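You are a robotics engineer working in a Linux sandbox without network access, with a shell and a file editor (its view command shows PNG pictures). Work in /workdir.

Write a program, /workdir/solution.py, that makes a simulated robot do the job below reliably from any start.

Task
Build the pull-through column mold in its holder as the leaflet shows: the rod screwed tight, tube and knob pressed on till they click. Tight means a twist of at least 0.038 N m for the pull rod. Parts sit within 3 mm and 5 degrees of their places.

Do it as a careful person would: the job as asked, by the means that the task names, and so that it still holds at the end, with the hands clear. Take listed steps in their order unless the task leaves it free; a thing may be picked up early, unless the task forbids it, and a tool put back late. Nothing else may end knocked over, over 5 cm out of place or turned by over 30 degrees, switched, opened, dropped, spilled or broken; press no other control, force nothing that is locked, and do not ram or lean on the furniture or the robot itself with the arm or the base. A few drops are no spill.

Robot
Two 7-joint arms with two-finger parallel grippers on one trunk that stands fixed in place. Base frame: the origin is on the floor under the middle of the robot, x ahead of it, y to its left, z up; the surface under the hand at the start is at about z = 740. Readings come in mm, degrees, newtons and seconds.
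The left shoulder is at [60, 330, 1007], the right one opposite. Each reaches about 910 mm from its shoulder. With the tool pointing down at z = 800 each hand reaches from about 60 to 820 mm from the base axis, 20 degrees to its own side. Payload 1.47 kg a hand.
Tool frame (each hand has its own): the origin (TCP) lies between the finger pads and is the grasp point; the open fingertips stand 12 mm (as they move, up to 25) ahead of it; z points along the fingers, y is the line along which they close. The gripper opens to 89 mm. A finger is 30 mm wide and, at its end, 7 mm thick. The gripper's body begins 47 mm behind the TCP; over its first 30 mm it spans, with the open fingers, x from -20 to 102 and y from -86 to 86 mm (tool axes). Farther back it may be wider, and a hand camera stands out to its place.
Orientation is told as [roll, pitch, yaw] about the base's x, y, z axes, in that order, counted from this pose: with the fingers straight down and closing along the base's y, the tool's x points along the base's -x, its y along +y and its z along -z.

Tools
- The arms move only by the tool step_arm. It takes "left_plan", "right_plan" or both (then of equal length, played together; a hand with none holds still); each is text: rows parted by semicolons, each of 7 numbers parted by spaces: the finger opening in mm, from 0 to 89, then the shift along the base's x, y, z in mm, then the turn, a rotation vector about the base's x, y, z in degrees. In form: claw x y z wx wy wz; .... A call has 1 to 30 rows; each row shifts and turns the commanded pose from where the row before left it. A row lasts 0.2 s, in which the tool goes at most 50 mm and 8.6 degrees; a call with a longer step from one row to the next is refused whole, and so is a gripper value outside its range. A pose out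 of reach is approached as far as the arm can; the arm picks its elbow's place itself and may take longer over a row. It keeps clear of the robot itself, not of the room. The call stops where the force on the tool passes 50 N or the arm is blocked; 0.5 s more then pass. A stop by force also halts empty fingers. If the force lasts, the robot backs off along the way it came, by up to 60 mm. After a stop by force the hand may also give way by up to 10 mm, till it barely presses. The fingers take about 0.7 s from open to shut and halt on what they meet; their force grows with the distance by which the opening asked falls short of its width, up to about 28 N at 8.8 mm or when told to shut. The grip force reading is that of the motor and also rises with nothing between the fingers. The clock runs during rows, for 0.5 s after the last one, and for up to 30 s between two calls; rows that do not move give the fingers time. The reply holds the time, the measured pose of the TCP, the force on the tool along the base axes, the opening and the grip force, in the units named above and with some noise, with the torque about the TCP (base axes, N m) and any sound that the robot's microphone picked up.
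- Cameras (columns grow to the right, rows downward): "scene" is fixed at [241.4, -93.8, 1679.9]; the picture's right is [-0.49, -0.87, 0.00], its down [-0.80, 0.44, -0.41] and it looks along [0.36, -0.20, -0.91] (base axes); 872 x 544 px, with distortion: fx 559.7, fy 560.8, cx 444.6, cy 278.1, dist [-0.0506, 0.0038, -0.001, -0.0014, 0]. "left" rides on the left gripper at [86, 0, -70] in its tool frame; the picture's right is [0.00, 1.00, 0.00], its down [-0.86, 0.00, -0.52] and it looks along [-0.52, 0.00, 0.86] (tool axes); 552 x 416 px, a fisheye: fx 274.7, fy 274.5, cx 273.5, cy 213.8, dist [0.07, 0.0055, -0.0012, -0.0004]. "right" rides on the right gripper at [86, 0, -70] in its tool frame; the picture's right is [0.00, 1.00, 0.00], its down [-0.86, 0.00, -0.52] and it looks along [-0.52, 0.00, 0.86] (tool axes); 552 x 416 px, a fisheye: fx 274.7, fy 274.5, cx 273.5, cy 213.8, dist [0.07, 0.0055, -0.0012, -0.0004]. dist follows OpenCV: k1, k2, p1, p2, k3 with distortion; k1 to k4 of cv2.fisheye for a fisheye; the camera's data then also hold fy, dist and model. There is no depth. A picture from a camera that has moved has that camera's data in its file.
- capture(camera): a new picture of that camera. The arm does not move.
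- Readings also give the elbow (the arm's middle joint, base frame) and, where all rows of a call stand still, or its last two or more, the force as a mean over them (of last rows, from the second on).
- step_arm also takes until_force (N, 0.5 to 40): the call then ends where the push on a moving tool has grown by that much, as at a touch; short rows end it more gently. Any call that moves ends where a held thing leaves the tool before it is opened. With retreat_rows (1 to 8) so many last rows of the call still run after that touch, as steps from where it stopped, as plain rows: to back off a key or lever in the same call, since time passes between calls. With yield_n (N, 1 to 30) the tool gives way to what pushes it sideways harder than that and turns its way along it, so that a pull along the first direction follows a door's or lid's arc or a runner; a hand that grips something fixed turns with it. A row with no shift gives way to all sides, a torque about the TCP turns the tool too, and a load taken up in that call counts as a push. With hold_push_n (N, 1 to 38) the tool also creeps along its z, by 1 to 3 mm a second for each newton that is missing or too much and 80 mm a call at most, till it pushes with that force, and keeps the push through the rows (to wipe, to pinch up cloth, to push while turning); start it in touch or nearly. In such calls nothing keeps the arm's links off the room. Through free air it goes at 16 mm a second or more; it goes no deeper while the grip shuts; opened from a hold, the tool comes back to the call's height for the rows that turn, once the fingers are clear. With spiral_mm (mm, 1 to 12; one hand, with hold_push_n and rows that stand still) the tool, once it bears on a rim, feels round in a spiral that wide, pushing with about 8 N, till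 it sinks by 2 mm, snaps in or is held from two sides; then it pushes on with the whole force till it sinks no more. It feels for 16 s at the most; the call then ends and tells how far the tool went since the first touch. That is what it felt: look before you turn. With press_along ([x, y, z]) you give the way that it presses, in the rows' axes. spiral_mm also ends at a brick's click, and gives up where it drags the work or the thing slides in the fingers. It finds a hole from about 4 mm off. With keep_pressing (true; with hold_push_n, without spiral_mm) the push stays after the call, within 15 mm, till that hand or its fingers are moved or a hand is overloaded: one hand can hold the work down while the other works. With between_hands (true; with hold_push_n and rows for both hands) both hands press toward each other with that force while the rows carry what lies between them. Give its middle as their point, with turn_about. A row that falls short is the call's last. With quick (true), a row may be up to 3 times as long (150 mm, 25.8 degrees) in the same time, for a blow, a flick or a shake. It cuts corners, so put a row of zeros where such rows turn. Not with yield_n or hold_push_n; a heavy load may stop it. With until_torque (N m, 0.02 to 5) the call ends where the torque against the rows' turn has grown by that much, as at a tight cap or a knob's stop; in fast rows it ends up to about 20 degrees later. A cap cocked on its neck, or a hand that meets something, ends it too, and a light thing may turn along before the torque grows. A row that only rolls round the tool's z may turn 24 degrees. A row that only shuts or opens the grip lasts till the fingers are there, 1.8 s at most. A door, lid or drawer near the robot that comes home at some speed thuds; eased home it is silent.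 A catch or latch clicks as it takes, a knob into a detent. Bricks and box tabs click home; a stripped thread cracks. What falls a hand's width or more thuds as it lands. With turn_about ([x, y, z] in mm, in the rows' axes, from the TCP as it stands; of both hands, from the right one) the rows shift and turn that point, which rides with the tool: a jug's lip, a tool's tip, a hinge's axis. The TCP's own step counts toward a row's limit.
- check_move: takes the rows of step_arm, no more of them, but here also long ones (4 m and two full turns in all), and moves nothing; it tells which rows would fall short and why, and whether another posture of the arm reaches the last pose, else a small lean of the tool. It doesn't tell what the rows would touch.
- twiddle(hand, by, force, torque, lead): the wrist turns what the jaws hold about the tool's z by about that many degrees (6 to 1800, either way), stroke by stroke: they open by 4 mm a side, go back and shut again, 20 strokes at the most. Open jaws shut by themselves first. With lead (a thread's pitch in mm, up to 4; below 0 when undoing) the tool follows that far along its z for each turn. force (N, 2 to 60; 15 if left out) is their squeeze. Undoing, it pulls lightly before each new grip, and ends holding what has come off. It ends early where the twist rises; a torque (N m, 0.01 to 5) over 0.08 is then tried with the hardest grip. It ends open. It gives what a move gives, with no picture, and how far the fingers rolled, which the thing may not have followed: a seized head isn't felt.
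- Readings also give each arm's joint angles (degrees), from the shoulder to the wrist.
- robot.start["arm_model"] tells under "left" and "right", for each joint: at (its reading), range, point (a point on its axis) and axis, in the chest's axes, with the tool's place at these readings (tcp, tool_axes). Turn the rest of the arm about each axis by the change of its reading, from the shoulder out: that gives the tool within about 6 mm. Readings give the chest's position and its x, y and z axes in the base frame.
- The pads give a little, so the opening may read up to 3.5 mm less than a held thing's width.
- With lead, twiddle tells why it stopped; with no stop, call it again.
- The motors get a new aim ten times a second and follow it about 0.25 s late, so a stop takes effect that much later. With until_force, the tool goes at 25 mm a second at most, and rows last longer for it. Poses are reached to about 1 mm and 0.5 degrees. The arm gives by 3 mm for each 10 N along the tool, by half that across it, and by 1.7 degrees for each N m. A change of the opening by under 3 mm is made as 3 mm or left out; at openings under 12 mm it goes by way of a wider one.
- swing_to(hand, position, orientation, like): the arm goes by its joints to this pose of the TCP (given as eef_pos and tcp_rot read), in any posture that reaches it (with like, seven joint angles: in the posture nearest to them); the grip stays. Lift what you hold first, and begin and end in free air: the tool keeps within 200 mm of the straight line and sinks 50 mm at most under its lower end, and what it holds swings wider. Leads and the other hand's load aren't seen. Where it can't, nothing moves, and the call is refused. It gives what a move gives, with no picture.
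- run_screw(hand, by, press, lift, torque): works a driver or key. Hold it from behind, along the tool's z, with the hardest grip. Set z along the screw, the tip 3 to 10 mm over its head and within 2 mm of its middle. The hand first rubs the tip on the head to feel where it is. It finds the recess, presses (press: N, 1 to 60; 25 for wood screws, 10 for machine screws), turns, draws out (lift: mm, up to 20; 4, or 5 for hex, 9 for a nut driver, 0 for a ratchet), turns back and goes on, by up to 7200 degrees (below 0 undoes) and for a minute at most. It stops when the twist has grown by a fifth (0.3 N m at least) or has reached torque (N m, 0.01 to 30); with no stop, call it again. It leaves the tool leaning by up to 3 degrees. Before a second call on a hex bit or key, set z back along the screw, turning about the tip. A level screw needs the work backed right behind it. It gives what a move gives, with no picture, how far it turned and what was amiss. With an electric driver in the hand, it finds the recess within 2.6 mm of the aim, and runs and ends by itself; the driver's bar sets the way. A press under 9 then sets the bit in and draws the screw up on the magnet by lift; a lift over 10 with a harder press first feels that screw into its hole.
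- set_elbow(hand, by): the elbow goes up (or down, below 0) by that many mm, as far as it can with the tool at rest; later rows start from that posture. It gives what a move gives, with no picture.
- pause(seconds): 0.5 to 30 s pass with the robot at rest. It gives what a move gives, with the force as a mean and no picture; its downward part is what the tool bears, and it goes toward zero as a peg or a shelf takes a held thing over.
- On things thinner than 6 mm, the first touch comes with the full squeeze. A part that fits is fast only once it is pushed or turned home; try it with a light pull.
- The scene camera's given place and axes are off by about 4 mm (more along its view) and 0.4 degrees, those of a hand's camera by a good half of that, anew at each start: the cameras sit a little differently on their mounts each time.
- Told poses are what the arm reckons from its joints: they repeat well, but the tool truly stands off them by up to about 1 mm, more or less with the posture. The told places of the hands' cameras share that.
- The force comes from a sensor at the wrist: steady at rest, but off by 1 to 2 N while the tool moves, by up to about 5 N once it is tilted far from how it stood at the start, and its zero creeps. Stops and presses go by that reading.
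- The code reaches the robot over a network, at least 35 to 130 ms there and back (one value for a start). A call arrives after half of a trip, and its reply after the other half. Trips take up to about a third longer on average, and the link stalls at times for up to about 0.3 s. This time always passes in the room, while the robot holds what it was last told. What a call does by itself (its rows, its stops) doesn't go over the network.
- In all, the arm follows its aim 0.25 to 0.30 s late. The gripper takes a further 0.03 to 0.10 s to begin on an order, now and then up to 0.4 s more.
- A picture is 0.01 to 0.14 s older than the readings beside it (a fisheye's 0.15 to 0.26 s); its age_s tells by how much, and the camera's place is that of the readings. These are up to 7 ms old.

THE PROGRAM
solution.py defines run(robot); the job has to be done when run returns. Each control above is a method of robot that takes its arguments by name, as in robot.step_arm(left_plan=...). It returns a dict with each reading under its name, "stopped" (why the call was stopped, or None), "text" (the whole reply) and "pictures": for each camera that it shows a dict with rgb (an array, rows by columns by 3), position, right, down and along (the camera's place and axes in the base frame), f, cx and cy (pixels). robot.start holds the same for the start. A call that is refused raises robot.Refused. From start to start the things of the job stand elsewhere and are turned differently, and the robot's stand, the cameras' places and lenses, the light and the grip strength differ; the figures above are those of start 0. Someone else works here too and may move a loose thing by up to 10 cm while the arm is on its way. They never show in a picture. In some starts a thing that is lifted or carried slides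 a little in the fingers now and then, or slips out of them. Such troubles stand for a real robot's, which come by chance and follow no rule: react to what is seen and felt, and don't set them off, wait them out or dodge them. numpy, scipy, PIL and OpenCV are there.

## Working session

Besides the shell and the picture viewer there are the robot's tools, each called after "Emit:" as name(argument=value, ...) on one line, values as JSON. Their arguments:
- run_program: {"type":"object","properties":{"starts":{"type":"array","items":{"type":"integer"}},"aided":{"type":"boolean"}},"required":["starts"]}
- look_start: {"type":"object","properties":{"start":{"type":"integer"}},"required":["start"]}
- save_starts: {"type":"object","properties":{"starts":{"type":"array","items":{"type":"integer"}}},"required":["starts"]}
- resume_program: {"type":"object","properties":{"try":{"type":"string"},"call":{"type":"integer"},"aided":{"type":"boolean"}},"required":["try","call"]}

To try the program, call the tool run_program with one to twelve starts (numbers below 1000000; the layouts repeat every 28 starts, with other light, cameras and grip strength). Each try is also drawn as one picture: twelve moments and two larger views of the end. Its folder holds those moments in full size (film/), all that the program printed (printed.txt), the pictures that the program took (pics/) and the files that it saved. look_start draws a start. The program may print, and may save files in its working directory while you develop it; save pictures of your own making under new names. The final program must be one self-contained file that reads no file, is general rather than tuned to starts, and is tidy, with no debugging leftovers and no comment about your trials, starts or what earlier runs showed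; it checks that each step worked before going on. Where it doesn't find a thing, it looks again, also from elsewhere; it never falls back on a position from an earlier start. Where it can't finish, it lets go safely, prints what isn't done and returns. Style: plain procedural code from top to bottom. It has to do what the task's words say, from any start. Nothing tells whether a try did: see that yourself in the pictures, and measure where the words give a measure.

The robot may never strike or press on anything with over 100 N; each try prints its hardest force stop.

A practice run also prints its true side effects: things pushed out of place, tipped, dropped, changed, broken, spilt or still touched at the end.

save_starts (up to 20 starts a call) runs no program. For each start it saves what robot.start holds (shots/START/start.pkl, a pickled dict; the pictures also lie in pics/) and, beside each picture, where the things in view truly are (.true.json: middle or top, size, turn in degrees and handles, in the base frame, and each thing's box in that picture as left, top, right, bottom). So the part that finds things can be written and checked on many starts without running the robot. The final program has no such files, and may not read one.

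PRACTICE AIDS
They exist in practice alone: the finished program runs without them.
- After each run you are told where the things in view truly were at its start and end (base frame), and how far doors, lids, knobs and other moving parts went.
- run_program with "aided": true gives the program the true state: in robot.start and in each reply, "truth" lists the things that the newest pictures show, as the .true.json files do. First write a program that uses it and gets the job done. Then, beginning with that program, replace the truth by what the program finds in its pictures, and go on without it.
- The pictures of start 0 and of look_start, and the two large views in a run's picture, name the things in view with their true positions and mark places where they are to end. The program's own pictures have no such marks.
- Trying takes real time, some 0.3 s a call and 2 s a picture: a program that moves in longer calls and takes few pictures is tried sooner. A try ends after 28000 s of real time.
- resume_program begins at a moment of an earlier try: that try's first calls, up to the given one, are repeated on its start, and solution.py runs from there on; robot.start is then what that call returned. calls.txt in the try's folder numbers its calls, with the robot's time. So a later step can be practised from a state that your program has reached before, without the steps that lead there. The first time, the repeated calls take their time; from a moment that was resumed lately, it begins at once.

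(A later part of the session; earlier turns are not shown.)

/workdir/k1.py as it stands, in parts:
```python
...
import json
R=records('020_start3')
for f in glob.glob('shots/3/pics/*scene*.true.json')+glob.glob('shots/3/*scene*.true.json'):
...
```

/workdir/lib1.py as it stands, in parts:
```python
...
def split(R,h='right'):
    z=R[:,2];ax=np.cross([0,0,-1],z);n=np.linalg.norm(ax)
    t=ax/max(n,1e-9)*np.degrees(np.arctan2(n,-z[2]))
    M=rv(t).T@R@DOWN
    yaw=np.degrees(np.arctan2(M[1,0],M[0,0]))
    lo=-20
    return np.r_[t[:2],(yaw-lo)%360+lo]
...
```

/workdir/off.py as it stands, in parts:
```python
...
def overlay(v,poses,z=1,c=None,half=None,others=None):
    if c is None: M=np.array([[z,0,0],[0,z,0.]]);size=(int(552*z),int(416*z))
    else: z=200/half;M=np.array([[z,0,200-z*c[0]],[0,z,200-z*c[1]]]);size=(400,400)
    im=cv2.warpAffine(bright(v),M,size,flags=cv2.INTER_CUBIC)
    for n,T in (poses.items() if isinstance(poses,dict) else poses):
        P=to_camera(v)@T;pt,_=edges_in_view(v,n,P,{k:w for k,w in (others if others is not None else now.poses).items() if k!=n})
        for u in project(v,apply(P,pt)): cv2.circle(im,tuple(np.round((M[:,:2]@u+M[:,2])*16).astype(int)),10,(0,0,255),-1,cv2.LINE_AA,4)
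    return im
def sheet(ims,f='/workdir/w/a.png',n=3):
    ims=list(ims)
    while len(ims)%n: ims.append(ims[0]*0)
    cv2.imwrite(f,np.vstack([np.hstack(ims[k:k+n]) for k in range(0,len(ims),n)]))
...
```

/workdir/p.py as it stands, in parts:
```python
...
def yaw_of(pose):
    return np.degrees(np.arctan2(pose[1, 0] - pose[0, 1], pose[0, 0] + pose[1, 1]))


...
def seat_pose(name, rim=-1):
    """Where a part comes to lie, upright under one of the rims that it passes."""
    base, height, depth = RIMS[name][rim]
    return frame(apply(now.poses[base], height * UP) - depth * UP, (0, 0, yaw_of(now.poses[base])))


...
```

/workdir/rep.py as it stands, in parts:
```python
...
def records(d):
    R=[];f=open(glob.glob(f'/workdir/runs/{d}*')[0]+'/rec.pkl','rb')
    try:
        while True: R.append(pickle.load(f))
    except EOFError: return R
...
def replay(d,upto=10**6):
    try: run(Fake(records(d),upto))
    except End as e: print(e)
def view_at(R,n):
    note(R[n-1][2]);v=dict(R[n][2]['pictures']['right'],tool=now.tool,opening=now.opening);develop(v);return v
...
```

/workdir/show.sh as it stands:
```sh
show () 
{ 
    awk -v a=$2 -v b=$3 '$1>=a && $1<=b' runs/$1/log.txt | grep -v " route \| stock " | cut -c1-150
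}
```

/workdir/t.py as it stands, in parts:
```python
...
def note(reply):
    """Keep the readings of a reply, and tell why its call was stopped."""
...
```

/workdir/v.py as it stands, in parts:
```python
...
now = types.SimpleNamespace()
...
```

```bash
cd /workdir && for p in screen rod tube lid cone knob; do echo "=== $p"; for s in 019_start0 020_start1 020_start2 020_start4 020_start5 020_start6; do echo "- $s"; grep "feel $p\|seated $p" runs/$s/log.txt | cut -c1-100; done; done | awk '{print}' | head -150
```

```text
=== screen
- 019_start0
71 feel screen False 46.29 [-0.32 0.79] [-0.98 -0.24] 0.11 [-0.10 0.00 -0.20] [-0.18 0.45 0.11]
75 feel screen False 19.70 [1.38 0.61] [-1.73 -0.09] 0.15 [-0.20 0.10 -0.20] [0.02 0.39 0.05]
80 feel screen True 4.38 [0.16 0.67] [1.30 -0.06] -0.14 [-0.10 0.10 -0.40] [0.20 0.10 0.10]
84 seated screen 1.05 (1) [-0.20 0.10 -0.30]
- 020_start1
71 feel screen False 44.40 [-0.37 0.17] [-0.15 0.03] 0.01 [-0.20 0.10 -0.20]
76 seated screen 0.12 [0.00] [-0.20 -0.30 0.00]
- 020_start2
72 feel screen False 45.14 [0.18 -0.43] [0.12 -0.09] -0.24 [1.00 0.40 0.20]
77 seated screen -0.89 [0.00] [1.20 0.20 0.00]
- 020_start4
86 feel screen False 44.98 [-1.14 -0.61] [0.24 -0.08] -0.19 [0.40 -0.20 0.00]
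91 seated screen 0.09 [0.00] [0.60 -0.20 0.70]
- 020_start5
68 feel screen False 44.08 [0.11 -0.46] [0.07 -0.16] 0.01 [-0.10 -0.10 -0.20]
73 feel screen True 2.25 [0.57 -0.50] [0.07 -0.15] -0.11 [-0.20 0.30 0.60]
77 seated screen 0.59 [1.00] [0.00 0.20 0.10]
- 020_start6
102 feel screen False 46.06 [1.20 0.58] [0.44 -0.25] -0.22 [0.40 -0.20 -0.40]
107 seated screen -0.32 [0.00] [0.30 -0.30 -0.50]
=== rod
- 019_start0
104 feel rod False 28.99 [0.25 0.75] [-0.50 -0.18] -0.02 [-0.10 -0.10 -0.70] [0.23 -0.13 -0.13]
109 seated rod -0.77 (0) [-0.10 0.10 -0.30]
- 020_start1
96 feel rod False 28.70 [-0.04 -0.09] [0.08 -0.07] -0.04 [-0.10 -0.20 -0.70]
101 seated rod -0.29 [0.00] [-0.40 0.00 0.00]
- 020_start2
97 feel rod False 29.06 [-0.33 0.57] [-0.01 0.00] 0.33 [0.20 -0.30 -0.80]
102 seated rod -0.41 [0.00] [0.00 -0.50 0.00]
- 020_start4
111 feel rod False 28.65 [0.12 0.55] [0.02 0.01] 0.03 [0.20 -0.30 -0.50]
116 feel rod True 4.02 [0.35 0.82] [-0.00 -0.00] 0.02 [0.50 -0.50 -0.10]
120 seated rod 0.22 [1.00] [0.50 -0.40 -0.10]
- 020_start5
97 feel rod False 28.80 [-0.14 -0.56] [0.11 0.05] -0.08 [0.00 0.30 -0.60]
102 feel rod True 3.38 [0.64 -0.76] [0.11 0.07] -0.09 [0.20 -0.10 0.20]
106 seated rod 0.30 [1.00] [0.10 -0.10 0.20]
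- 020_start6
127 feel rod False 28.84 [0.73 -0.61] [-0.10 0.15] -0.11 [0.20 -0.30 -0.70]
132 feel rod True 3.14 [0.86 -0.12] [-0.09 0.13] -0.12 [0.30 -0.50 0.00]
134 feel rod True 3.71 [-0.23 1.61] [0.11 -0.57] -0.12 [0.40 -0.40 0.40]
138 seated rod 0.12 [2.00] [0.30 -0.10 -0.10]
=== tube
- 019_start0
147 feel tube False 185.66 [0.93 -0.78] [-0.08 -0.18] 0.04 [0.00 -0.10 -0.70] [0.71 -0.63 0.17]
152 feel tube False 28.79 [0.52 0.45] [-0.05 -0.65] 0.24 [0.00 -0.10 -0.70] [0.54 -0.39 -0.86]
157 feel tube True 14.43 [0.58 -0.02] [-0.07 -0.05] -0.03 [0.10 0.40 -0.60] [0.20 0.30 0.20]
161 feel tube True 14.63 [-0.20 -0.00] [-0.12 -0.51] 0.31 [0.20 -0.20 0.30] [0.00 0.00 0.00]
165 feel tube True 14.96 [0.19 0.61] [0.13 -0.30] 0.03 [0.30 -0.50 -0.20] [0.00 0.10 0.00]
169 feel tube True 14.28 [0.49 -0.51] [-0.20 0.29] 0.18 [0.40 -0.50 -0.70] [0.00 0.10 0.00]
173 feel tube True 14.76 [-0.41 0.27] [0.12 -0.65] -0.04 [0.60 -0.50 -0.90] [0.00 0.10 0.00]
177 feel tube True 14.66 [-0.67 0.25] [-0.08 0.25] 0.08 [0.30 -0.50 -0.50] [0.00 0.00 0.00]
181 feel tube True 14.41 [0.60 -0.15] [-0.07 0.15] 0.03 [-0.10 0.00 -0.10] [0.00 0.00 0.00]
185 feel tube True 14.61 [-0.21 0.15] [0.31 0.11] -0.43 [0.40 -0.60 -0.30] [0.00 0.00 0.00]
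189 feel tube True 14.17 [-0.26 0.04] [0.12 0.04] -0.11 [0.40 -0.70 -0.60] [-0.10 0.10 0.00]
193 feel tube True 14.68 [0.30 0.50] [0.11 -0.47] 0.05 [0.30 -0.40 -0.40] [0.00 0.00 0.00]
197 feel tube True 13.99 [-0.34 -0.28] [-0.00 0.79] 0.16 [0.10 -0.40 -0.80] [-0.10 0.00 0.10]
201 seated tube 0.44 (11) [0.10 0.30 0.20]
- 020_start1
140 feel tube False 184.96 [1.82 -0.35] [-0.30 0.16] 0.01 [0.20 -0.20 -0.50]
145 feel tube False 32.19 [0.69 0.25] [-0.20 0.16] 0.02 [0.30 -0.20 -0.80]
150 feel tube True 11.54 [0.51 0.30] [0.23 -0.05] 0.03 [-0.20 -0.30 -0.40]
152 feel tube True 10.62 [-0.17 -0.35] [-0.27 0.05] 0.04 [0.10 -0.20 0.20]
156 seated tube -2.36 [2.00] [0.30 -0.20 0.10]
- 020_start2
141 feel tube False 184.94 [-0.18 -0.17] [0.12 -0.15] 0.02 [-1.60 -1.00 -1.40]
146 feel tube False 29.44 [-0.05 -0.02] [0.07 -0.22] -0.10 [-1.70 -1.10 -1.20]
151 feel tube True 13.30 [0.25 -0.73] [0.03 -0.13] -0.09 [-1.90 -1.30 -0.90]
155 feel tube True 14.75 [-0.00 0.94] [0.02 -0.28] -0.04 [-1.60 -1.20 -0.80]
159 seated tube 0.47 [2.00] [-1.60 -1.10 -0.30]
- 020_start4
158 feel tube False 182.45 [0.41 -4.02] [-0.17 2.37] -0.00 [0.10 -1.00 -0.70]
163 feel tube False 30.57 [1.24 -0.35] [-0.32 -0.14] -0.08 [0.40 -1.10 -0.60]
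168 seated tube 0.18 [0.00] [0.40 -1.30 0.20]
- 020_start5
144 feel tube False 185.40 [0.46 0.87] [-0.06 0.01] 0.14 [0.20 -1.30 -0.80]
149 feel tube False 28.46 [0.01 0.72] [-0.10 -0.06] 0.18 [0.50 -1.20 -0.70]
154 feel tube True 14.85 [0.08 0.09] [-0.20 0.07] 0.10 [0.70 -2.10 -0.20]
156 feel tube True 15.77 [-0.82 1.35] [0.14 -0.33] -0.30 [0.20 -1.40 -0.10]
158 feel tube True 14.22 [0.39 -1.02] [0.23 0.37] 0.15 [0.30 -1.40 -0.90]
160 feel tube True 14.50 [-0.05 -0.11] [-0.03 0.07] 0.10 [0.70 -1.70 -0.50]
164 feel tube True 15.21 [0.01 0.49] [-0.37 -0.27] -0.33 [0.40 -1.90 -0.60]
166 feel tube True 14.20 [0.30 -0.31] [0.24 -0.28] 0.12 [0.20 -1.80 -0.10]
168 feel tube True 14.93 [-0.34 0.74] [-0.02 0.12] 0.07 [0.70 -1.90 -0.10]
172 seated tube 1.25 [7.00] [0.40 -1.50 -0.10]
- 020_start6
176 feel tube False 184.36 [0.97 -0.47] [0.00 -0.17] -0.09 [-1.00 0.80 -0.20]
181 feel tube False 28.89 [0.14 0.35] [-0.06 -0.20] -0.21 [-1.30 0.70 0.00]
186 feel tube True 11.66 [0.30 -0.62] [0.02 0.21] -0.16 [-0.90 1.30 1.00]
190 seated tube -1.51 [1.00] [-1.00 1.00 0.90]
=== lid
- 019_start0
240 feel lid False 93.26 [-0.44 -0.42] [-0.02 -0.07] -0.40 [-0.30 0.30 -0.40] [-0.30 -0.42 0.09]
244 feel lid False 21.76 [0.67 -0.41] [-0.13 -0.27] 0.17 [0.00 0.10 -0.50] [0.11 -0.34 0.37]
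249 seated lid 0.51 (0) [-0.60 0.80 0.20]
- 020_start1
- 020_start2
- 020_start4
- 020_start5
210 feel lid False 91.97 [-0.14 -0.41] [0.00 -0.14] 0.01 [0.00 0.00 -0.40]
214 feel lid False 21.54 [0.20 0.21] [0.00 -0.13] 0.02 [0.00 0.00 -0.30]
219 seated lid 0.49 [0.00] [-0.40 -0.10 0.40]
- 020_start6
=== cone
- 019_start0
269 feel cone False 91.31 [-0.41 0.31] [-0.31 0.29] 14.23 [0.00 0.30 -0.20] [-0.42 0.14 -0.11]
274 feel cone True 54.71 [0.93 -0.35] [-0.25 0.30] 14.23 [0.30 0.40 0.30] [0.00 0.10 0.00]
279 seated cone 0.24 (1 0) [0.10 0.30 0.50]
- 020_start1
- 020_start2
- 020_start4
- 020_start5
239 feel cone False 87.99 [0.11 0.71] [0.14 0.23] 0.73 [-0.30 -0.40 0.00]
245 feel cone True 13.68 [0.74 -0.41] [0.13 0.23] 0.23 [0.00 -0.10 0.40]
249 seated cone 0.14 [0.00 1.00] [-0.40 -0.40 0.70]
- 020_start6
=== knob
- 019_start0
299 feel knob False 34.20 [-0.93 0.79] [-1.24 -0.25] -0.20 [-0.10 0.30 -0.20] [-0.66 0.30 -0.14]
304 seated knob -0.60 (0) [-0.10 0.40 0.50]
- 020_start1
- 020_start2
- 020_start4
- 020_start5
269 feel knob False 33.89 [0.53 -0.13] [-0.22 -0.23] 15.16 [-0.40 -0.20 -0.10]
274 seated knob 0.73 [0.00] [-0.30 -0.40 0.40]
- 020_start6
```

```bash
cd /workdir && cat > k2.py <<'E'
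from rep import *
for d,a,b in (('020_start1',167,179),('020_start2',168,198),('020_start6',200,213),('020_start5',183,196),('020_start4',179,192)):
    R=records(d);print(d)
    for n in range(a,b):
        k,kw,r=R[n]
        if k=='step_arm': print(n,r['right_eef_pos'],r['right_tcp_rot'],r['right_contact_force'],r['right_moment'],r['right_opening'],r['right_grip_force'],r.get('heard',''),(r['stopped'] or '')[:60])
E
python k2.py | tr -d ','
```

```text
020_start1
167 [589.0 -279.3 947.6] [0.2 0.1 179.7] [0.1 -0.1 0.0] [0.03 0.02 0.03] 38.9 0.0  
168 [588.5 -279.1 887.5] [0.2 0.0 179.7] [0.0 -0.3 0.0] [0.04 0.01 0.01] 38.9 0.1  
169 [588.9 -278.9 884.4] [0.2 0.1 179.7] [0.1 -0.2 0.6] [0.05 0.03 0.01] 38.9 0.4  stopped in row 8 (right hand): the force on the tool changed
170 [589.2 -278.9 884.2] [0.1 0.1 179.7] [-0.4 -0.4 3.3] [0.06 0.07 0.02] 38.9 0.1  
171 [589.2 -278.6 884.0] [0.1 0.3 179.7] [-0.9 -0.7 6.0] [0.04 0.08 0.02] 38.9 0.0  
172 [589.6 -278.9 883.8] [0.1 0.3 179.7] [-1.3 -0.3 9.2] [0.05 0.14 0.04] 39.2 0.5  
173 [589.8 -278.8 883.6] [0.2 0.0 179.7] [-1.3 -0.4 11.9] [0.04 0.09 0.03] 39.5 1.7  
174 [589.9 -278.7 883.5] [0.2 0.1 179.8] [-1.8 -0.8 13.7] [0.05 0.16 0.05] 39.5 2.1  
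175 [589.7 -278.8 883.4] [0.1 0.2 179.8] [-1.5 -0.3 16.1] [0.01 0.17 0.04] 40.0 2.7  
176 [587.6 -279.0 874.4] [0.2 -0.2 179.9] [0.4 0.1 7.2] [0.05 0.01 0.01] 39.2 0.0 snap 
177 [588.5 -279.2 947.6] [0.2 -0.2 179.9] [0.1 -0.2 -1.5] [0.04 0.01 0.01] 38.9 0.0  
178 [589.0 -279.0 948.4] [-0.2 0.0 179.6] [0.2 -0.3 0.1] [0.05 0.03 0.01] 88.8 0.1  
020_start2
169 [637.5 -278.5 948.3] [0.1 0.0 179.7] [-0.1 -0.2 -0.7] [0.03 0.0 -0.01] 88.8 0.1  
170 [637.5 -278.3 948.1] [0.1 0.0 179.7] [0.0 -0.1 -0.6] [0.01 0.02 0.0] 38.8 0.1  
171 [636.9 -278.3 887.7] [0.1 -0.1 179.7] [-0.1 -0.1 -0.8] [0.01 -0.01 -0.01] 38.8 0.1  
172 [637.6 -278.2 884.5] [0.1 -0.1 179.7] [-0.2 -0.5 -0.1] [0.06 0.01 0.0] 38.8 0.0  stopped in row 7 (right hand): the force on the tool changed
173 [637.9 -278.1 884.3] [0.1 0.0 179.7] [-0.7 -0.5 2.3] [0.05 0.05 0.0] 38.8 0.1  
174 [637.8 -278.4 884.2] [0.0 0.2 179.7] [-0.7 0.1 4.7] [0.04 0.05 0.0] 38.8 0.1  
175 [638.0 -277.4 883.6] [0.0 0.2 179.8] [-1.5 0.3 6.5] [0.06 0.08 0.0] 38.8 0.2  
176 [638.4 -276.9 883.1] [-0.1 0.0 179.5] [-1.9 1.2 8.8] [0.14 0.11 0.08] 39.2 1.0  
177 [638.0 -276.8 882.8] [-0.3 0.0 179.7] [-0.9 2.6 10.0] [0.31 0.05 -0.02] 40.0 2.1  
178 [638.0 -276.7 882.4] [-0.4 0.1 179.7] [-0.9 3.6 11.2] [0.37 0.06 -0.01] 40.0 3.6  
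179 [638.1 -275.7 881.9] [0.0 0.1 -180.0] [-1.5 5.2 14.1] [0.42 0.12 -0.03] 40.8 4.0  
180 [638.1 -276.1 881.8] [-0.1 0.2 -179.9] [-1.6 6.4 15.4] [0.51 0.11 -0.05] 41.2 5.8  
181 [638.1 -281.9 876.0] [0.7 -0.2 179.8] [0.2 2.7 10.6] [0.08 -0.09 0.01] 42.0 3.5  
182 [638.0 -279.4 874.6] [0.8 -0.3 179.7] [0.1 2.9 12.0] [0.04 0.02 -0.01] 42.4 3.8  
183 [637.8 -278.0 874.3] [-0.2 -0.1 179.7] [-0.6 3.9 14.2] [0.03 0.08 0.04] 42.4 4.6  
184 [638.2 -277.2 873.8] [0.1 0.1 179.8] [-1.2 4.4 16.7] [-0.01 0.07 0.05] 42.8 4.5  
185 [638.0 -276.7 873.8] [0.1 0.2 179.7] [-0.9 4.7 18.0] [0.05 0.07 -0.03] 42.8 5.4  
186 [638.1 -280.9 872.7] [0.4 -0.1 179.8] [-0.6 1.5 20.9] [-0.38 -0.08 0.0] 42.8 4.5  
187 [638.5 -279.9 872.1] [0.7 0.0 179.7] [-0.8 1.0 21.5] [-0.27 0.01 -0.02] 42.4 2.5  
188 [639.1 -279.0 872.2] [0.4 0.2 179.7] [-1.2 0.8 24.3] [-0.29 0.09 -0.04] 42.4 3.7  
189 [638.7 -278.5 872.4] [0.1 0.1 179.7] [-0.7 1.0 26.3] [-0.33 0.03 -0.05] 42.0 2.8  
190 [638.7 -277.5 872.1] [0.1 0.2 179.7] [-0.9 1.6 29.9] [-0.41 0.09 -0.08] 42.0 3.5  
191 [638.4 -277.8 871.8] [0.2 0.4 179.7] [-0.7 1.3 32.0] [-0.45 0.06 -0.06] 42.0 2.7  
192 [639.5 -278.8 873.0] [0.3 0.5 179.7] [-1.0 1.0 35.3] [-0.57 -0.07 -0.04] 38.8 0.0  
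193 [638.9 -277.9 872.8] [0.2 0.2 179.7] [-0.4 1.3 37.0] [-0.62 -0.02 -0.03] 38.8 0.0  
194 [638.4 -278.5 872.8] [0.1 0.0 179.8] [0.1 1.1 38.3] [-0.61 -0.01 -0.01] 38.8 0.1  
195 [638.6 -278.1 872.7] [0.2 0.2 179.7] [-0.1 1.3 41.0] [-0.65 -0.01 -0.02] 38.8 0.1  
196 [638.5 -278.1 872.7] [0.2 -0.2 179.8] [-0.3 1.6 44.3] [-0.73 -0.03 -0.03] 38.8 0.2  
197 [637.9 -278.8 949.0] [0.0 -0.1 179.7] [0.1 -0.3 -0.7] [0.04 0.03 -0.02] 38.8 0.1  
020_start6
200 [587.2 -278.4 948.0] [0.0 -0.2 -180.0] [0.0 0.4 0.0] [-0.07 -0.02 0.01] 88.9 0.0  
201 [587.1 -278.5 947.9] [0.0 -0.2 -180.0] [0.0 0.4 0.1] [-0.06 -0.02 0.01] 39.2 0.1  
202 [587.0 -278.6 888.1] [0.0 -0.2 180.0] [0.4 -0.1 -0.3] [0.01 0.03 0.0] 39.2 0.0  
203 [587.3 -278.6 884.5] [0.0 -0.1 179.8] [-0.4 -0.2 0.4] [-0.01 -0.05 -0.01] 39.2 0.1  stopped in row 7 (right hand): the force on the tool changed
204 [587.5 -278.6 884.3] [0.0 0.0 179.8] [-0.8 0.1 3.3] [0.01 -0.02 0.0] 39.2 0.0  
205 [587.5 -278.5 884.2] [0.0 0.1 179.8] [-0.9 0.0 6.5] [0.03 0.0 0.01] 39.6 0.6  
206 [587.8 -278.3 883.6] [-0.1 0.1 179.8] [-1.5 0.2 9.6] [0.05 0.08 0.02] 39.6 1.4  
207 [588.1 -276.8 882.6] [-0.2 -0.2 179.7] [-0.7 2.1 11.0] [0.18 0.09 0.03] 39.6 1.5  
208 [588.1 -276.9 881.9] [-0.4 0.1 179.8] [-0.9 4.3 12.7] [0.32 0.1 0.05] 40.0 3.8  
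209 [588.0 -277.6 881.5] [-0.5 0.2 180.0] [-0.9 5.1 15.1] [0.43 0.13 0.01] 40.3 2.8  
210 [588.3 -278.2 881.0] [-0.1 0.0 179.9] [-0.7 6.2 18.1] [0.46 -0.05 0.12] 41.0 3.2  
211 [588.5 -276.1 882.8] [-0.5 0.4 -180.0] [0.2 0.8 3.4] [0.06 0.05 -0.01] 36.7 0.1  stopped in row 1 (right hand): the held thing left the tool;
212 [586.6 -278.6 946.5] [0.3 0.0 179.6] [0.3 0.0 -0.4] [-0.01 0.03 0.0] 38.5 0.1  
020_start5
183 [586.4 -279.1 947.9] [0.0 0.1 179.6] [-0.1 -0.5 -0.1] [0.08 -0.02 -0.01] 38.8 0.0  
184 [586.9 -279.1 887.6] [0.0 0.1 179.6] [0.1 0.0 0.0] [0.0 -0.01 -0.01] 38.8 0.0  
185 [586.3 -279.0 884.1] [0.0 0.1 179.6] [-0.2 -0.3 0.7] [0.02 -0.01 -0.01] 39.1 0.3  stopped in row 7 (right hand): the force on the tool changed
186 [586.5 -278.9 884.0] [0.0 0.2 179.6] [-0.3 -0.3 3.1] [0.03 0.06 -0.01] 39.1 0.5  
187 [587.2 -278.6 884.0] [-0.1 0.2 179.5] [-1.4 -0.4 6.3] [0.05 0.12 -0.04] 39.1 0.4  
188 [586.8 -278.8 883.7] [-0.1 0.4 179.6] [-0.9 -0.1 8.8] [0.06 0.11 -0.02] 39.1 0.6  
189 [587.4 -279.0 883.5] [-0.2 0.0 180.0] [-1.7 -0.1 11.2] [0.04 0.13 -0.05] 39.5 1.4  
190 [587.3 -278.8 883.2] [-0.1 0.1 179.9] [-1.5 0.1 12.9] [0.11 0.12 -0.02] 39.9 2.3  
191 [586.7 -275.1 881.7] [-0.4 0.5 -179.7] [-0.5 4.0 13.1] [0.28 0.03 -0.05] 34.6 2.2 snap 
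192 [586.8 -279.0 948.9] [-0.3 0.2 -179.9] [-0.1 -0.4 -0.1] [0.06 -0.03 -0.01] 39.1 0.1  
193 [586.7 -279.0 948.6] [-0.3 0.1 -179.9] [-0.2 -0.4 -0.1] [0.07 -0.04 -0.01] 88.9 0.1  
194 [588.0 -279.9 948.5] [0.0 -0.2 -179.9] [0.1 -0.4 0.1] [0.07 0.01 -0.01] 88.9 0.0  
020_start4
179 [636.3 -279.2 947.4] [0.0 0.0 179.3] [0.5 -0.5 0.3] [0.07 0.08 0.02] 38.8 0.1  
180 [636.0 -278.8 887.5] [0.0 -0.1 179.4] [0.6 -0.4 0.0] [0.06 0.09 0.02] 38.8 0.1  
181 [636.5 -278.8 884.3] [0.0 -0.1 179.3] [0.7 -0.5 0.9] [0.07 0.11 0.02] 38.8 0.0  stopped in row 7 (right hand): the force on the tool changed
182 [636.8 -278.8 884.1] [0.0 0.0 179.3] [0.4 -0.4 3.1] [0.06 0.16 0.02] 38.8 0.1  
183 [636.9 -278.6 884.0] [0.0 0.2 179.3] [0.1 -0.7 5.7] [0.07 0.18 0.02] 38.8 0.3  
184 [637.4 -278.7 883.7] [-0.1 0.2 179.4] [-0.6 -0.3 8.3] [0.13 0.22 0.02] 39.2 0.5  
185 [637.4 -278.5 883.5] [0.1 0.1 179.4] [-0.3 -0.3 10.4] [0.13 0.17 0.01] 39.2 0.9  
186 [637.6 -278.4 883.4] [0.1 0.1 179.4] [-0.9 -0.5 12.0] [0.15 0.19 0.02] 39.6 2.2  
187 [637.7 -279.2 883.2] [-0.3 -0.1 179.4] [0.1 -0.4 13.9] [0.11 0.09 0.01] 39.6 2.2  
188 [636.7 -275.3 880.6] [-0.6 0.2 179.5] [1.0 4.4 14.1] [0.5 0.12 -0.03] 38.0 6.0 snap 
189 [636.6 -279.6 948.6] [0.0 -0.2 179.3] [0.5 -0.4 -0.3] [0.06 0.08 0.01] 38.8 0.1  
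190 [636.6 -279.4 948.8] [0.0 -0.2 179.3] [0.4 -0.6 -0.2] [0.1 0.06 0.02] 88.8 0.3  
191 [637.2 -279.5 948.6] [0.1 0.3 179.8] [0.6 -0.6 0.0] [0.1 0.08 0.02] 88.8 0.0  
```

```bash
cd /workdir && source show.sh; show 020_start4 190 402 | grep -v " rim " | cut -c1-190; cat > k3.py <<'E'
from rep import *
R=records('020_start4')
for a,b in ((200,206),(229,234),(398,402)):
    for n in range(a,min(b,len(R))):
        k,kw,r=R[n]
        if k=='step_arm': print(n,kw['right_plan'][:60],len(kw['right_plan'].split(';')),r['time_s'],r['right_eef_pos'],r['right_tcp_rot'],r['right_contact_force'],r['right_opening'],r['right_grip_force'],r.get('heard',''),(r['stopped'] or '')[:60])
E
python k3.py
```

```text
196 near_seat tube [1.06 -0.69 -1.39] [-0.50 -0.67 -0.48] (0.82 0.39) 1.20 [0.61]
196 plan lid 1.59 ([562.08 -476.75 770.75 84.46 -0.42 0.22] 64 [637.43 -279.56 883.68 179.54 0.00 -0.00] 64 [0.00 0.00 31.58])
199 locate lid [0.24 -0.22 0.11] [0.32 -0.06 0.12] 0.97 1.10 [0.65]
203 gripped lid 50.00 27.30 [0.90 -0.90 0.20] [0.28 -0.22 -0.36]
204 STOP stopped in row 6 (right hand): the held thing left the tool; the commanded pose is now the measured one
204 MISHAP the lid has slipped from the fingers
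223 near_seat lid [-0.30 2.02 0.11] [0.48 -1.40 0.41] (0.48 0.43) 0.30 [-0.05]
223 plan lid 1.58 ([563.86 -478.00 770.42 85.05 -0.42 0.12] 64 [637.43 -279.56 883.68 179.54 0.00 -0.00] 64 [0.00 0.00 31.58])
226 locate lid [0.41 0.20 0.17] [0.38 -0.08 0.06] 0.96 1.04 [0.61]
230 gripped lid 50.00 27.80 [0.70 -0.70 -0.10] [-0.05 -0.04 0.01]
232 STOP stopped in row 4 (right hand): the held thing left the tool; the commanded pose is now the measured one
232 MISHAP the lid has slipped from the fingers
251 near_seat lid [-1.08 -0.10 -0.78] [1.05 -0.41 0.16] (0.53 0.39) 0.46 [-0.01]
251 plan lid inf None
251 plan lid inf None
251 plan lid inf None
251 plan lid inf None
251 plan lid inf None
251 plan lid 17.41 ([693.68 -518.67 766.24 162.52 0.35 0.01] 64 [540.00 -420.00 767.73 180.00 0.00 0.00] 64 [0.00 0.00 -11.58])
254 locate lid [-0.07 0.03 0.24] [-0.07 0.03 0.04] 0.74 1.77 [0.80]
258 gripped lid 50.00 28.00 [0.40 -0.50 -0.40] [-0.25 -0.84 0.53]
262 slid? 0.51 0.51 [-0.47 0.59 0.09] [-0.18 -0.48 0.09]
262 slid? 0.51 0.51 [-0.47 0.59 0.09] [-0.18 -0.48 0.09]
262 load lid [-0.29 0.52 -0.12] [-0.03 -0.06 0.03] 0.51
286 near_seat lid [0.28 -0.39 -1.17] [-0.69 0.26 0.28] (0.49 0.46) 0.32 [-0.01]
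286 plan lid inf None
286 plan lid inf None
286 plan lid inf None
286 plan lid inf None
286 plan lid inf None
286 plan lid 17.32 ([540.58 -419.71 766.33 180.22 0.34 -0.21] 64 [524.00 -144.00 767.73 180.00 0.00 0.00] 64 [0.00 0.00 -11.58])
289 locate lid [-0.36 -0.27 0.19] [-0.05 0.30 0.01] 0.66 1.45 [0.82]
293 gripped lid 50.00 27.40 [0.50 -0.50 0.10] [-0.07 -0.14 -0.22]
297 slid? 0.58 0.60 [-0.26 -0.00 0.32] [-0.05 -0.38 0.02]
297 slid? 0.58 0.59 [-0.46 -0.01 0.57] [-0.08 -0.50 0.01]
297 load lid [-0.03 0.02 0.08] [-0.01 -0.05 0.01] 0.58
321 near_seat lid [0.24 -0.28 -1.46] [-0.90 0.04 0.35] (0.47 0.47) 0.29 [-0.03]
321 plan lid inf None
321 plan lid inf None
321 plan lid inf None
321 plan lid inf None
321 plan lid inf None
321 plan lid 17.32 ([524.88 -144.12 765.84 180.22 -0.40 -0.40] 64 [540.00 -420.00 767.73 180.00 0.00 0.00] 64 [0.00 0.00 -11.58])
324 locate lid [-0.40 0.24 0.35] [0.04 -0.02 -0.02] 0.66 1.45 [0.83]
328 gripped lid 50.00 27.80 [0.10 -0.80 0.10] [0.88 -0.00 -0.09]
332 slid? 0.52 0.56 [-0.24 0.06 -0.08] [0.09 -1.09 -0.13]
332 slid? 0.52 0.56 [-0.24 0.06 -0.08] [0.09 -1.09 -0.13]
332 load lid [-0.04 0.04 0.04] [0.01 0.01 -0.01] 0.52
356 near_seat lid [0.18 1.88 -0.73] [-0.26 0.89 -0.16] (0.48 0.44) 0.34 [-0.01]
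356 plan lid inf None
356 plan lid inf None
356 plan lid inf None
356 plan lid inf None
356 plan lid inf None
356 plan lid 17.33 ([540.74 -420.27 765.92 179.62 -0.06 -0.44] 64 [524.00 -144.00 767.73 180.00 0.00 0.00] 64 [0.00 0.00 -11.58])
359 locate lid [-0.66 -0.17 0.28] [0.02 0.07 -0.09] 0.63 1.32 [0.85]
363 gripped lid 50.00 27.50 [0.50 -0.60 -0.10] [-0.19 -0.15 -0.30]
367 slid? 0.26 0.60 [-0.22 0.10 3.83] [0.04 -1.18 -0.02]
367 slid? 0.60 0.60 [-0.18 0.10 3.77] [0.04 -1.13 -0.02]
367 load lid [-0.22 0.10 3.83] [0.04 -1.18 -0.02] 0.60
392 near_seat lid [0.23 -0.56 -1.62] [-1.22 0.81 0.29] (0.50 0.49) 0.39 [-0.03]
392 plan lid inf None
392 plan lid inf None
392 plan lid inf None
392 plan lid inf None
392 plan lid inf None
392 plan lid 17.31 ([524.28 -144.58 765.54 180.15 -0.29 -0.08] 64 [540.00 -420.00 767.73 180.00 0.00 0.00] 64 [0.00 0.00 -11.58])
395 locate lid [-0.80 -0.25 0.25] [0.04 0.25 -0.05] 0.73 1.78 [0.85]
399 gripped lid 50.00 27.90 [1.10 0.20 2.20] [-0.63 0.74 0.62]
401 STOP stopped in row 6 (right hand): the held thing left the tool; the commanded pose is now the measured one
401 MISHAP the lid has slipped from the fingers
200 64.0 0 0 0 0 0 0 1 447.2 [562.1, -476.3, 835.3] [0.2, 0.4, 84.3] [0.8, -0.5, 0.0] 64.0 0.0  
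201 64.000 0.166 -0.719 -9.799 0.309 -0.045 0.163 1 448.0 [562.0, -477.9, 825.1] [0.2, 0.0, 84.3] [0.6, -1.4, -0.2] 64.0 0.1  
202 64.000 -0.003 0.011 -4.983 -0.003 -0.001 0.007;64.000 -0.003 11 450.7 [562.2, -476.7, 770.4] [0.2, 0.0, 84.4] [0.9, -0.6, 0.0] 64.0 0.1  
203 0.0 0 0 0 0 0 0 1 452.2 [562.1, -476.8, 770.5] [0.2, 0.0, 84.5] [0.9, -0.9, 0.2] 50.0 27.3  
204 0.000 0.000 0.000 4.500 -0.000 0.000 0.000;0.000 0.000 0.000 10 453.8 [561.9, -477.2, 794.7] [0.2, 0.0, 84.5] [0.4, -0.5, 0.4] 0.0 19.2  stopped in row 6 (right hand): the held thing left the tool;
205 89.0 0 0 0 0 0 0 1 455.2 [562.0, -477.2, 794.6] [0.2, 0.0, 84.5] [0.5, -0.5, 0.1] 88.8 0.1  
229 64.000 0.007 -0.012 -4.590 0.005 -0.006 0.000;64.000 0.007 - 12 495.2 [564.3, -478.1, 770.6] [-0.2, -0.1, 85.1] [0.6, -0.7, -0.2] 64.0 0.1  
230 0.0 0 0 0 0 0 0 1 496.8 [564.2, -478.0, 770.6] [-0.2, -0.1, 85.1] [0.7, -0.7, -0.1] 50.0 27.8  
231 0.000 0.000 0.000 4.500 -0.000 -0.000 -0.000;0.000 0.000 0.0 10 499.5 [564.8, -477.4, 815.7] [-0.2, -0.1, 85.1] [0.6, -0.7, -0.3] 50.0 27.9  
232 0.000 0.000 0.000 40.107 -0.000 0.000 -0.000;0.000 0.000 0.0 19 501.2 [564.0, -477.9, 967.0] [-0.1, -0.2, 85.1] [0.6, -0.8, -0.5] 0.0 20.3  stopped in row 4 (right hand): the held thing left the tool;
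233 89.0 0 0 0 0 0 0 1 502.5 [564.1, -478.1, 967.1] [-0.1, -0.2, 85.1] [0.5, -0.7, 0.0] 88.8 0.0  
398 64.000 -0.030 -0.036 -4.998 0.003 -0.003 0.000;64.000 -0.030 11 762.6 [523.9, -144.6, 766.2] [0.4, -0.3, -179.9] [0.7, -0.5, -0.1] 64.0 0.1  
399 0.0 0 0 0 0 0 0 1 764.3 [524.2, -144.1, 766.4] [0.5, -0.3, -180.0] [1.1, 0.2, 2.2] 50.0 27.9  
400 0.000 0.000 0.000 4.500 -0.000 0.000 -0.000;0.000 0.000 0.00 10 766.9 [524.5, -143.7, 811.3] [0.4, -0.3, -179.9] [0.5, -0.5, -0.5] 50.0 27.9  
401 0.000 -23.213 -9.282 0.000 0.000 -0.000 -0.000;0.000 -23.213 10 768.7 [484.5, -288.4, 811.1] [0.1, -0.3, -179.9] [0.8, -0.7, 0.0] 0.0 21.3  stopped in row 6 (right hand): the held thing left the tool;
```

View /workdir/runs/020_start4/film.png

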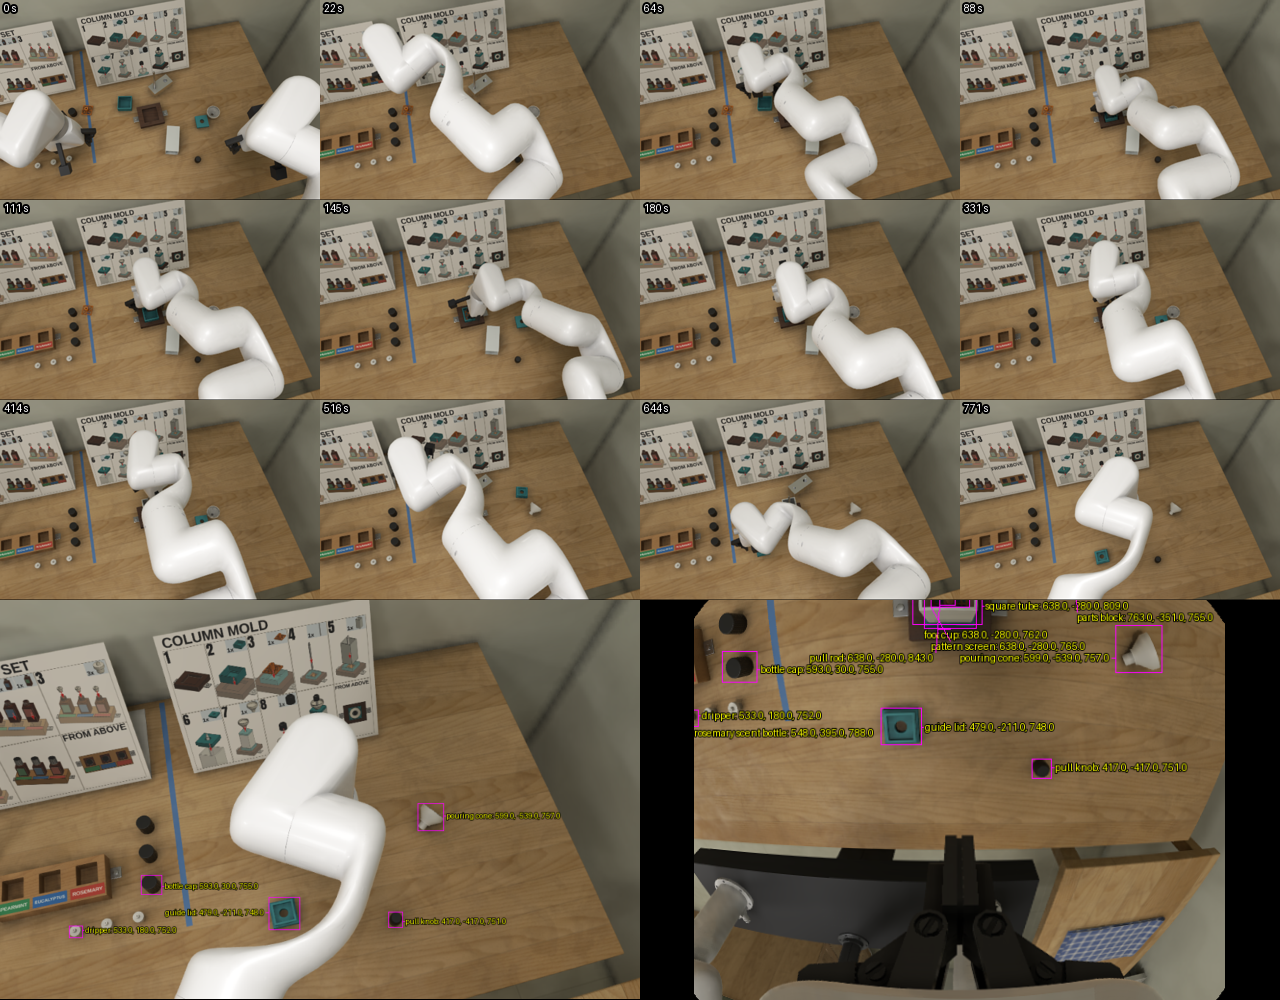

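```bash
cd /workdir
cat > k4.py <<'E'
from rep import *
import rep
def peck_data(d,a,b):
    R=records(d); replay(d,a); name=now.load; held=now.held.copy(); seat=seat_pose(name,0); P=[]
    for n in range(a,b):
        k,kw,r=R[n]
        if k=='step_arm' and r['stopped']:
            note(r); off=inv(seat)@now.tool@held; P.append([*(now.tool@held-seat)[:3,3],(yaw_of(off)+45)%90-45,*(off[:2,2]*57.3)])
    return name,np.array(P)
D={}
for d,a,b in (('020_start3',43,206),('020_start3',276,430),('020_start4',44,66),('020_start5',150,172),('020_start6',128,138),('020_start2',147,159),('020_start1',146,156)):
    D[d,a]=peck_data(d,a,b)
pickle.dump(D,open('w/pecks.pkl','wb'))
for k,(n,P) in D.items():
    print(k,n);print(P[:14])
E
time python k4.py
```

```text
end
Mishap: the cup does not go into its seat.
Mishap: the fingers did not close on the cup.
end
end
end
Mishap: the fingers met something on their way to the cup.
end
end
end
('020_start3', 43) cup
[[-0.15  0.3   6.59 -0.13 -0.11 -0.15]
 [-0.05  0.32  6.89  0.37  0.19  0.25]
 [ 0.08 -0.9   6.49 -0.13 -0.01 -0.15]
 [ 0.88  0.6   7.69 -0.13 -0.01 -0.15]
 [-0.04 -0.9   6.49 -0.13 -0.41  0.15]
 [ 1.18 -0.3   8.09  0.37 -0.01 -0.15]
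 [ 0.58  0.33  7.49 -0.13  0.29  0.24]
 [ 0.26 -0.9   6.58 -0.13 -0.41 -0.15]
 [ 1.52 -0.34  7.89  0.17 -0.21  0.05]
 [ 0.52 -0.14  6.79  0.17 -0.21  0.05]
 [ 1.69 -0.84  7.89  0.17 -0.31  0.05]
 [ 1.35 -0.03  7.69  0.17  0.19 -0.25]
 [ 0.75 -0.94  6.89  0.17 -0.11  0.05]
 [ 1.52  0.06  7.79  0.17 -0.21  0.05]]
('020_start3', 276) cup
[[-0.1   0.9   8.66 -0.18 -0.02  0.07]
 [-0.28 -0.    8.66  0.32  0.07  0.07]
 [ 0.2   0.2   8.76 -0.18 -0.02  0.07]
 [ 0.7   0.7   9.16 -0.18 -0.02  0.07]
 [-0.17  0.47  8.56  0.32 -0.23 -0.33]
 [ 0.72 -0.4   9.16  0.32  0.07  0.07]
 [ 0.73  1.    9.06 -0.18  0.08  0.07]
 [ 0.33 -0.29  8.56  0.22 -0.23 -0.23]
 [ 0.36  0.13  8.86  0.22  0.17  0.17]
 [ 0.56  0.74  8.96 -0.08 -0.13 -0.13]
 [ 0.06 -0.06  8.06 -0.08 -0.13 -0.13]
 [ 0.59  1.13  9.36  0.42 -0.03 -0.13]
 [ 0.06 -0.06  8.16  0.02 -0.13 -0.13]
 [ 1.26  0.04  9.56  0.02 -0.13 -0.13]]
('020_start4', 44) cup
[[-0.12  0.09  6.84  0.16  0.13  0.01]
 [ 0.14  0.19  7.44 -0.34  0.03  0.01]
 [-0.2  -0.87  6.25  0.16 -0.37  0.11]
 [ 0.08  0.49  6.94  0.06  0.13  0.01]
 [-0.26 -0.42  6.54 -0.24  0.03 -0.29]
 [ 0.9  -0.28  7.55 -0.24 -0.37 -0.19]
 [ 0.53  0.5   6.85  0.26 -0.27  0.31]
 [-0.49 -1.22 -0.46 -0.24  0.23 -0.29]]
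('020_start5', 150) tube
[[ 0.53 -0.22 14.98  0.23 -0.18  0.04]
 [-0.87  1.53 15.56 -0.27  0.16 -0.36]
 [ 0.34 -0.83 14.01  0.17  0.25  0.34]
 [-0.11  0.08 14.28  0.13 -0.01  0.04]
 [-0.16  0.59 15.07 -0.27 -0.36 -0.26]
 [ 0.14 -0.21 14.27  0.18  0.25 -0.26]
 [-0.51  0.84 14.99  0.13 -0.01  0.14]
 [-0.31 -0.46  1.29  0.13 -0.01  0.14]]
('020_start6', 128) rod
[[ 0.83 -0.11  3.03 -0.11 -0.1   0.15]
 [-0.27  1.62  2.84 -0.11  0.1  -0.55]
 [ 0.33 -0.51 -0.77 -0.11 -0.1   0.15]]
('020_start2', 147) tube
[[ 0.25 -0.66 13.25 -0.1   0.07 -0.11]
 [ 0.05  1.08 14.75 -0.1   0.07 -0.22]
 [ 0.54 -0.45  0.19 -0.15 -0.36  0.39]]
('020_start1', 146) tube
[[ 0.27  0.44 12.14  0.01  0.3  -0.04]
 [-0.41 -0.2  11.21  0.02 -0.2   0.06]
 [-0.51 -0.06 -1.57 -0.06  0.23 -0.04]]
real	1m55.202s
user	2m36.771s
sys	0m4.532s
```

```bash
cd /workdir && source show.sh; show 020_start1 122 166 | cut -c1-170; show 020_start6 160 200 | cut -c1-170
```

```text
128 near_seat rod [-0.27 -0.17 -5.81] [0.11 -0.15 -0.01] (0.60 0.77 0.54) 0.82 [0.08]
128 plan tube 3.47 ([349.97 -124.15 774.31 276.15 -44.58 -4.67] 64 [588.29 -289.52 841.81 269.97 45.00 -0.02] 64 [10.34 0.00 82.34])
132 locate tube [0.09 -2.31 0.38] [-0.40 -0.26 0.31] 0.90 1.91 [0.61]
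136 gripped tube 50.10 28.10 [-0.20 0.00 0.10] [8.34 -1.05 7.90]
140 slid? 0.52 0.56 [-1.35 0.56 1.36] [-0.01 0.42 -0.10]
140 slid? 0.52 0.40 [-13.62 0.19 -19.63] [-0.08 -16.07 -0.12]
140 load tube [-0.71 0.35 0.13] [-0.02 0.08 -0.04] 0.52
140 rim cup False [-0.09 0.06 0.15 0.00 0.01 -0.00 -0.07 -0.01 0.00 -0.00 0.00 -0.00] 0.00 [0.53 0.99]
140 feel tube False 184.96 [1.82 -0.35] [-0.30 0.16] 0.01 [0.20 -0.20 -0.50]
145 slid? 0.60 0.63 [-0.69 -0.32 0.98] [0.30 0.22 0.18]
145 slid? 0.60 0.27 [-13.42 0.01 -20.34] [-0.23 -26.43 -0.24]
145 load tube [-0.13 -0.14 0.14] [0.08 -0.00 0.07] 0.60
145 rim cup False [-0.03 -0.01 0.04 0.01 0.00 0.01 0.00 0.00 0.00 0.00 0.00 0.00] 0.00 [0.60 0.00]
145 feel tube False 32.19 [0.69 0.25] [-0.20 0.16] 0.02 [0.30 -0.20 -0.80]
150 slid? 0.58 0.62 [-0.47 0.38 1.00] [-0.02 0.33 -0.19]
150 slid? 0.58 0.20 [9.75 0.22 9.64] [0.07 -3.69 0.08]
150 load tube [-0.52 0.24 0.32] [-0.04 0.01 -0.06] 0.58
150 rim cup False [-0.12 0.03 0.14 -0.00 0.00 -0.01 0.00 0.00 0.00 0.00 0.00 0.00] 0.00 [0.60 0.00]
150 feel tube True 11.54 [0.51 0.30] [0.23 -0.05] 0.03 [-0.20 -0.30 -0.40]
152 feel tube True 10.62 [-0.17 -0.35] [-0.27 0.05] 0.04 [0.10 -0.20 0.20]
156 slid? 0.51 0.64 [0.13 0.54 0.61] [-0.16 0.33 -0.31]
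156 slid? 0.51 0.19 [10.43 -0.09 9.56] [0.06 -4.04 0.27]
156 load tube [-0.10 0.08 0.18] [-0.01 0.04 -0.04] 0.51
156 seated tube -2.36 [2.00] [0.30 -0.20 0.10]
165 near_seat tube [1.10 -0.03 -0.58] [-0.35 -0.76 -0.33] (0.87 0.38) 1.36 [0.61]
165 near_seat rod [-0.67 -0.06 -5.36] [0.13 0.21 -0.00] (0.53 0.70 0.53) 0.69 [-0.03]
165 plan tube 4.04 ([429.04 -165.84 770.44 174.55 2.78 30.15] 64 [587.90 -286.31 835.54 269.86 60.00 -0.15] 64 [6.60 0.00 75.81])
168 locate tube [-0.88 0.42 0.12] [0.07 0.07 -0.34] 0.90 1.61 [0.56]
172 gripped tube 50.00 28.00 [0.00 0.00 -0.20] [3.26 -0.21 5.60]
176 load tube [-0.76 0.17 -0.25] [-0.07 0.12 0.02] 0.68
176 rim cup False [0.00 0.01 -0.04 -0.01 0.01 -0.00 -0.04 0.00 0.00 -0.00 0.00 0.04] 0.00 [0.68 0.85]
176 feel tube False 184.36 [0.97 -0.47] [0.00 -0.17] -0.09 [-1.00 0.80 -0.20]
181 load tube [-0.01 0.09 0.16] [-0.06 0.02 -0.03] 0.65
181 rim cup False [-0.02 0.00 0.04 -0.01 0.00 -0.00 0.02 -0.16 -0.01 -0.00 -0.00 0.08] -0.01 [0.65 0.84]
181 feel tube False 28.89 [0.14 0.35] [-0.06 -0.20] -0.21 [-1.30 0.70 0.00]
186 load tube [-0.00 -0.00 -0.09] [-0.02 -0.01 -0.02] 0.66
186 rim cup False [0.02 -0.00 -0.03 -0.00 -0.00 -0.00 0.00 0.13 0.01 0.00 -0.00 0.00] 0.01 [0.66 0.51]
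186 feel tube True 11.66 [0.30 -0.62] [0.02 0.21] -0.16 [-0.90 1.30 1.00]
190 load tube [-0.01 0.04 0.05] [-0.03 0.02 -0.01] 0.70
190 seated tube -1.51 [1.00] [-1.00 1.00 0.90]
199 near_seat tube [0.13 0.45 -0.59] [-0.18 -0.47 -0.17] (0.79 0.46) 1.25 [0.57]
```

```bash
cd /workdir && cat > k5.py <<'E'
from rep import *
ims=[]
for d,ns in (('020_start1',(140,145,156)),('020_start6',(176,181,190))):
    R=records(d); replay(d,ns[-1]); pickle.dump({k:v for k,v in now.__dict__.items() if k!='robot'},open(f'w/{d}_{ns[-1]}.pkl','wb'))
    for n in ns:
        v=view_at(R,n); P=dict(now.poses,tube=now.tool@now.held)
        ims.append(overlay(v,{k:P[k] for k in ('tube','cup')},z=1.0,others=P))
sheet(ims)
E
time python k5.py
```

```text
end
Mishap: the fingers met something on their way to the cup.
end
real	0m39.116s
user	0m53.252s
sys	0m1.409s
```

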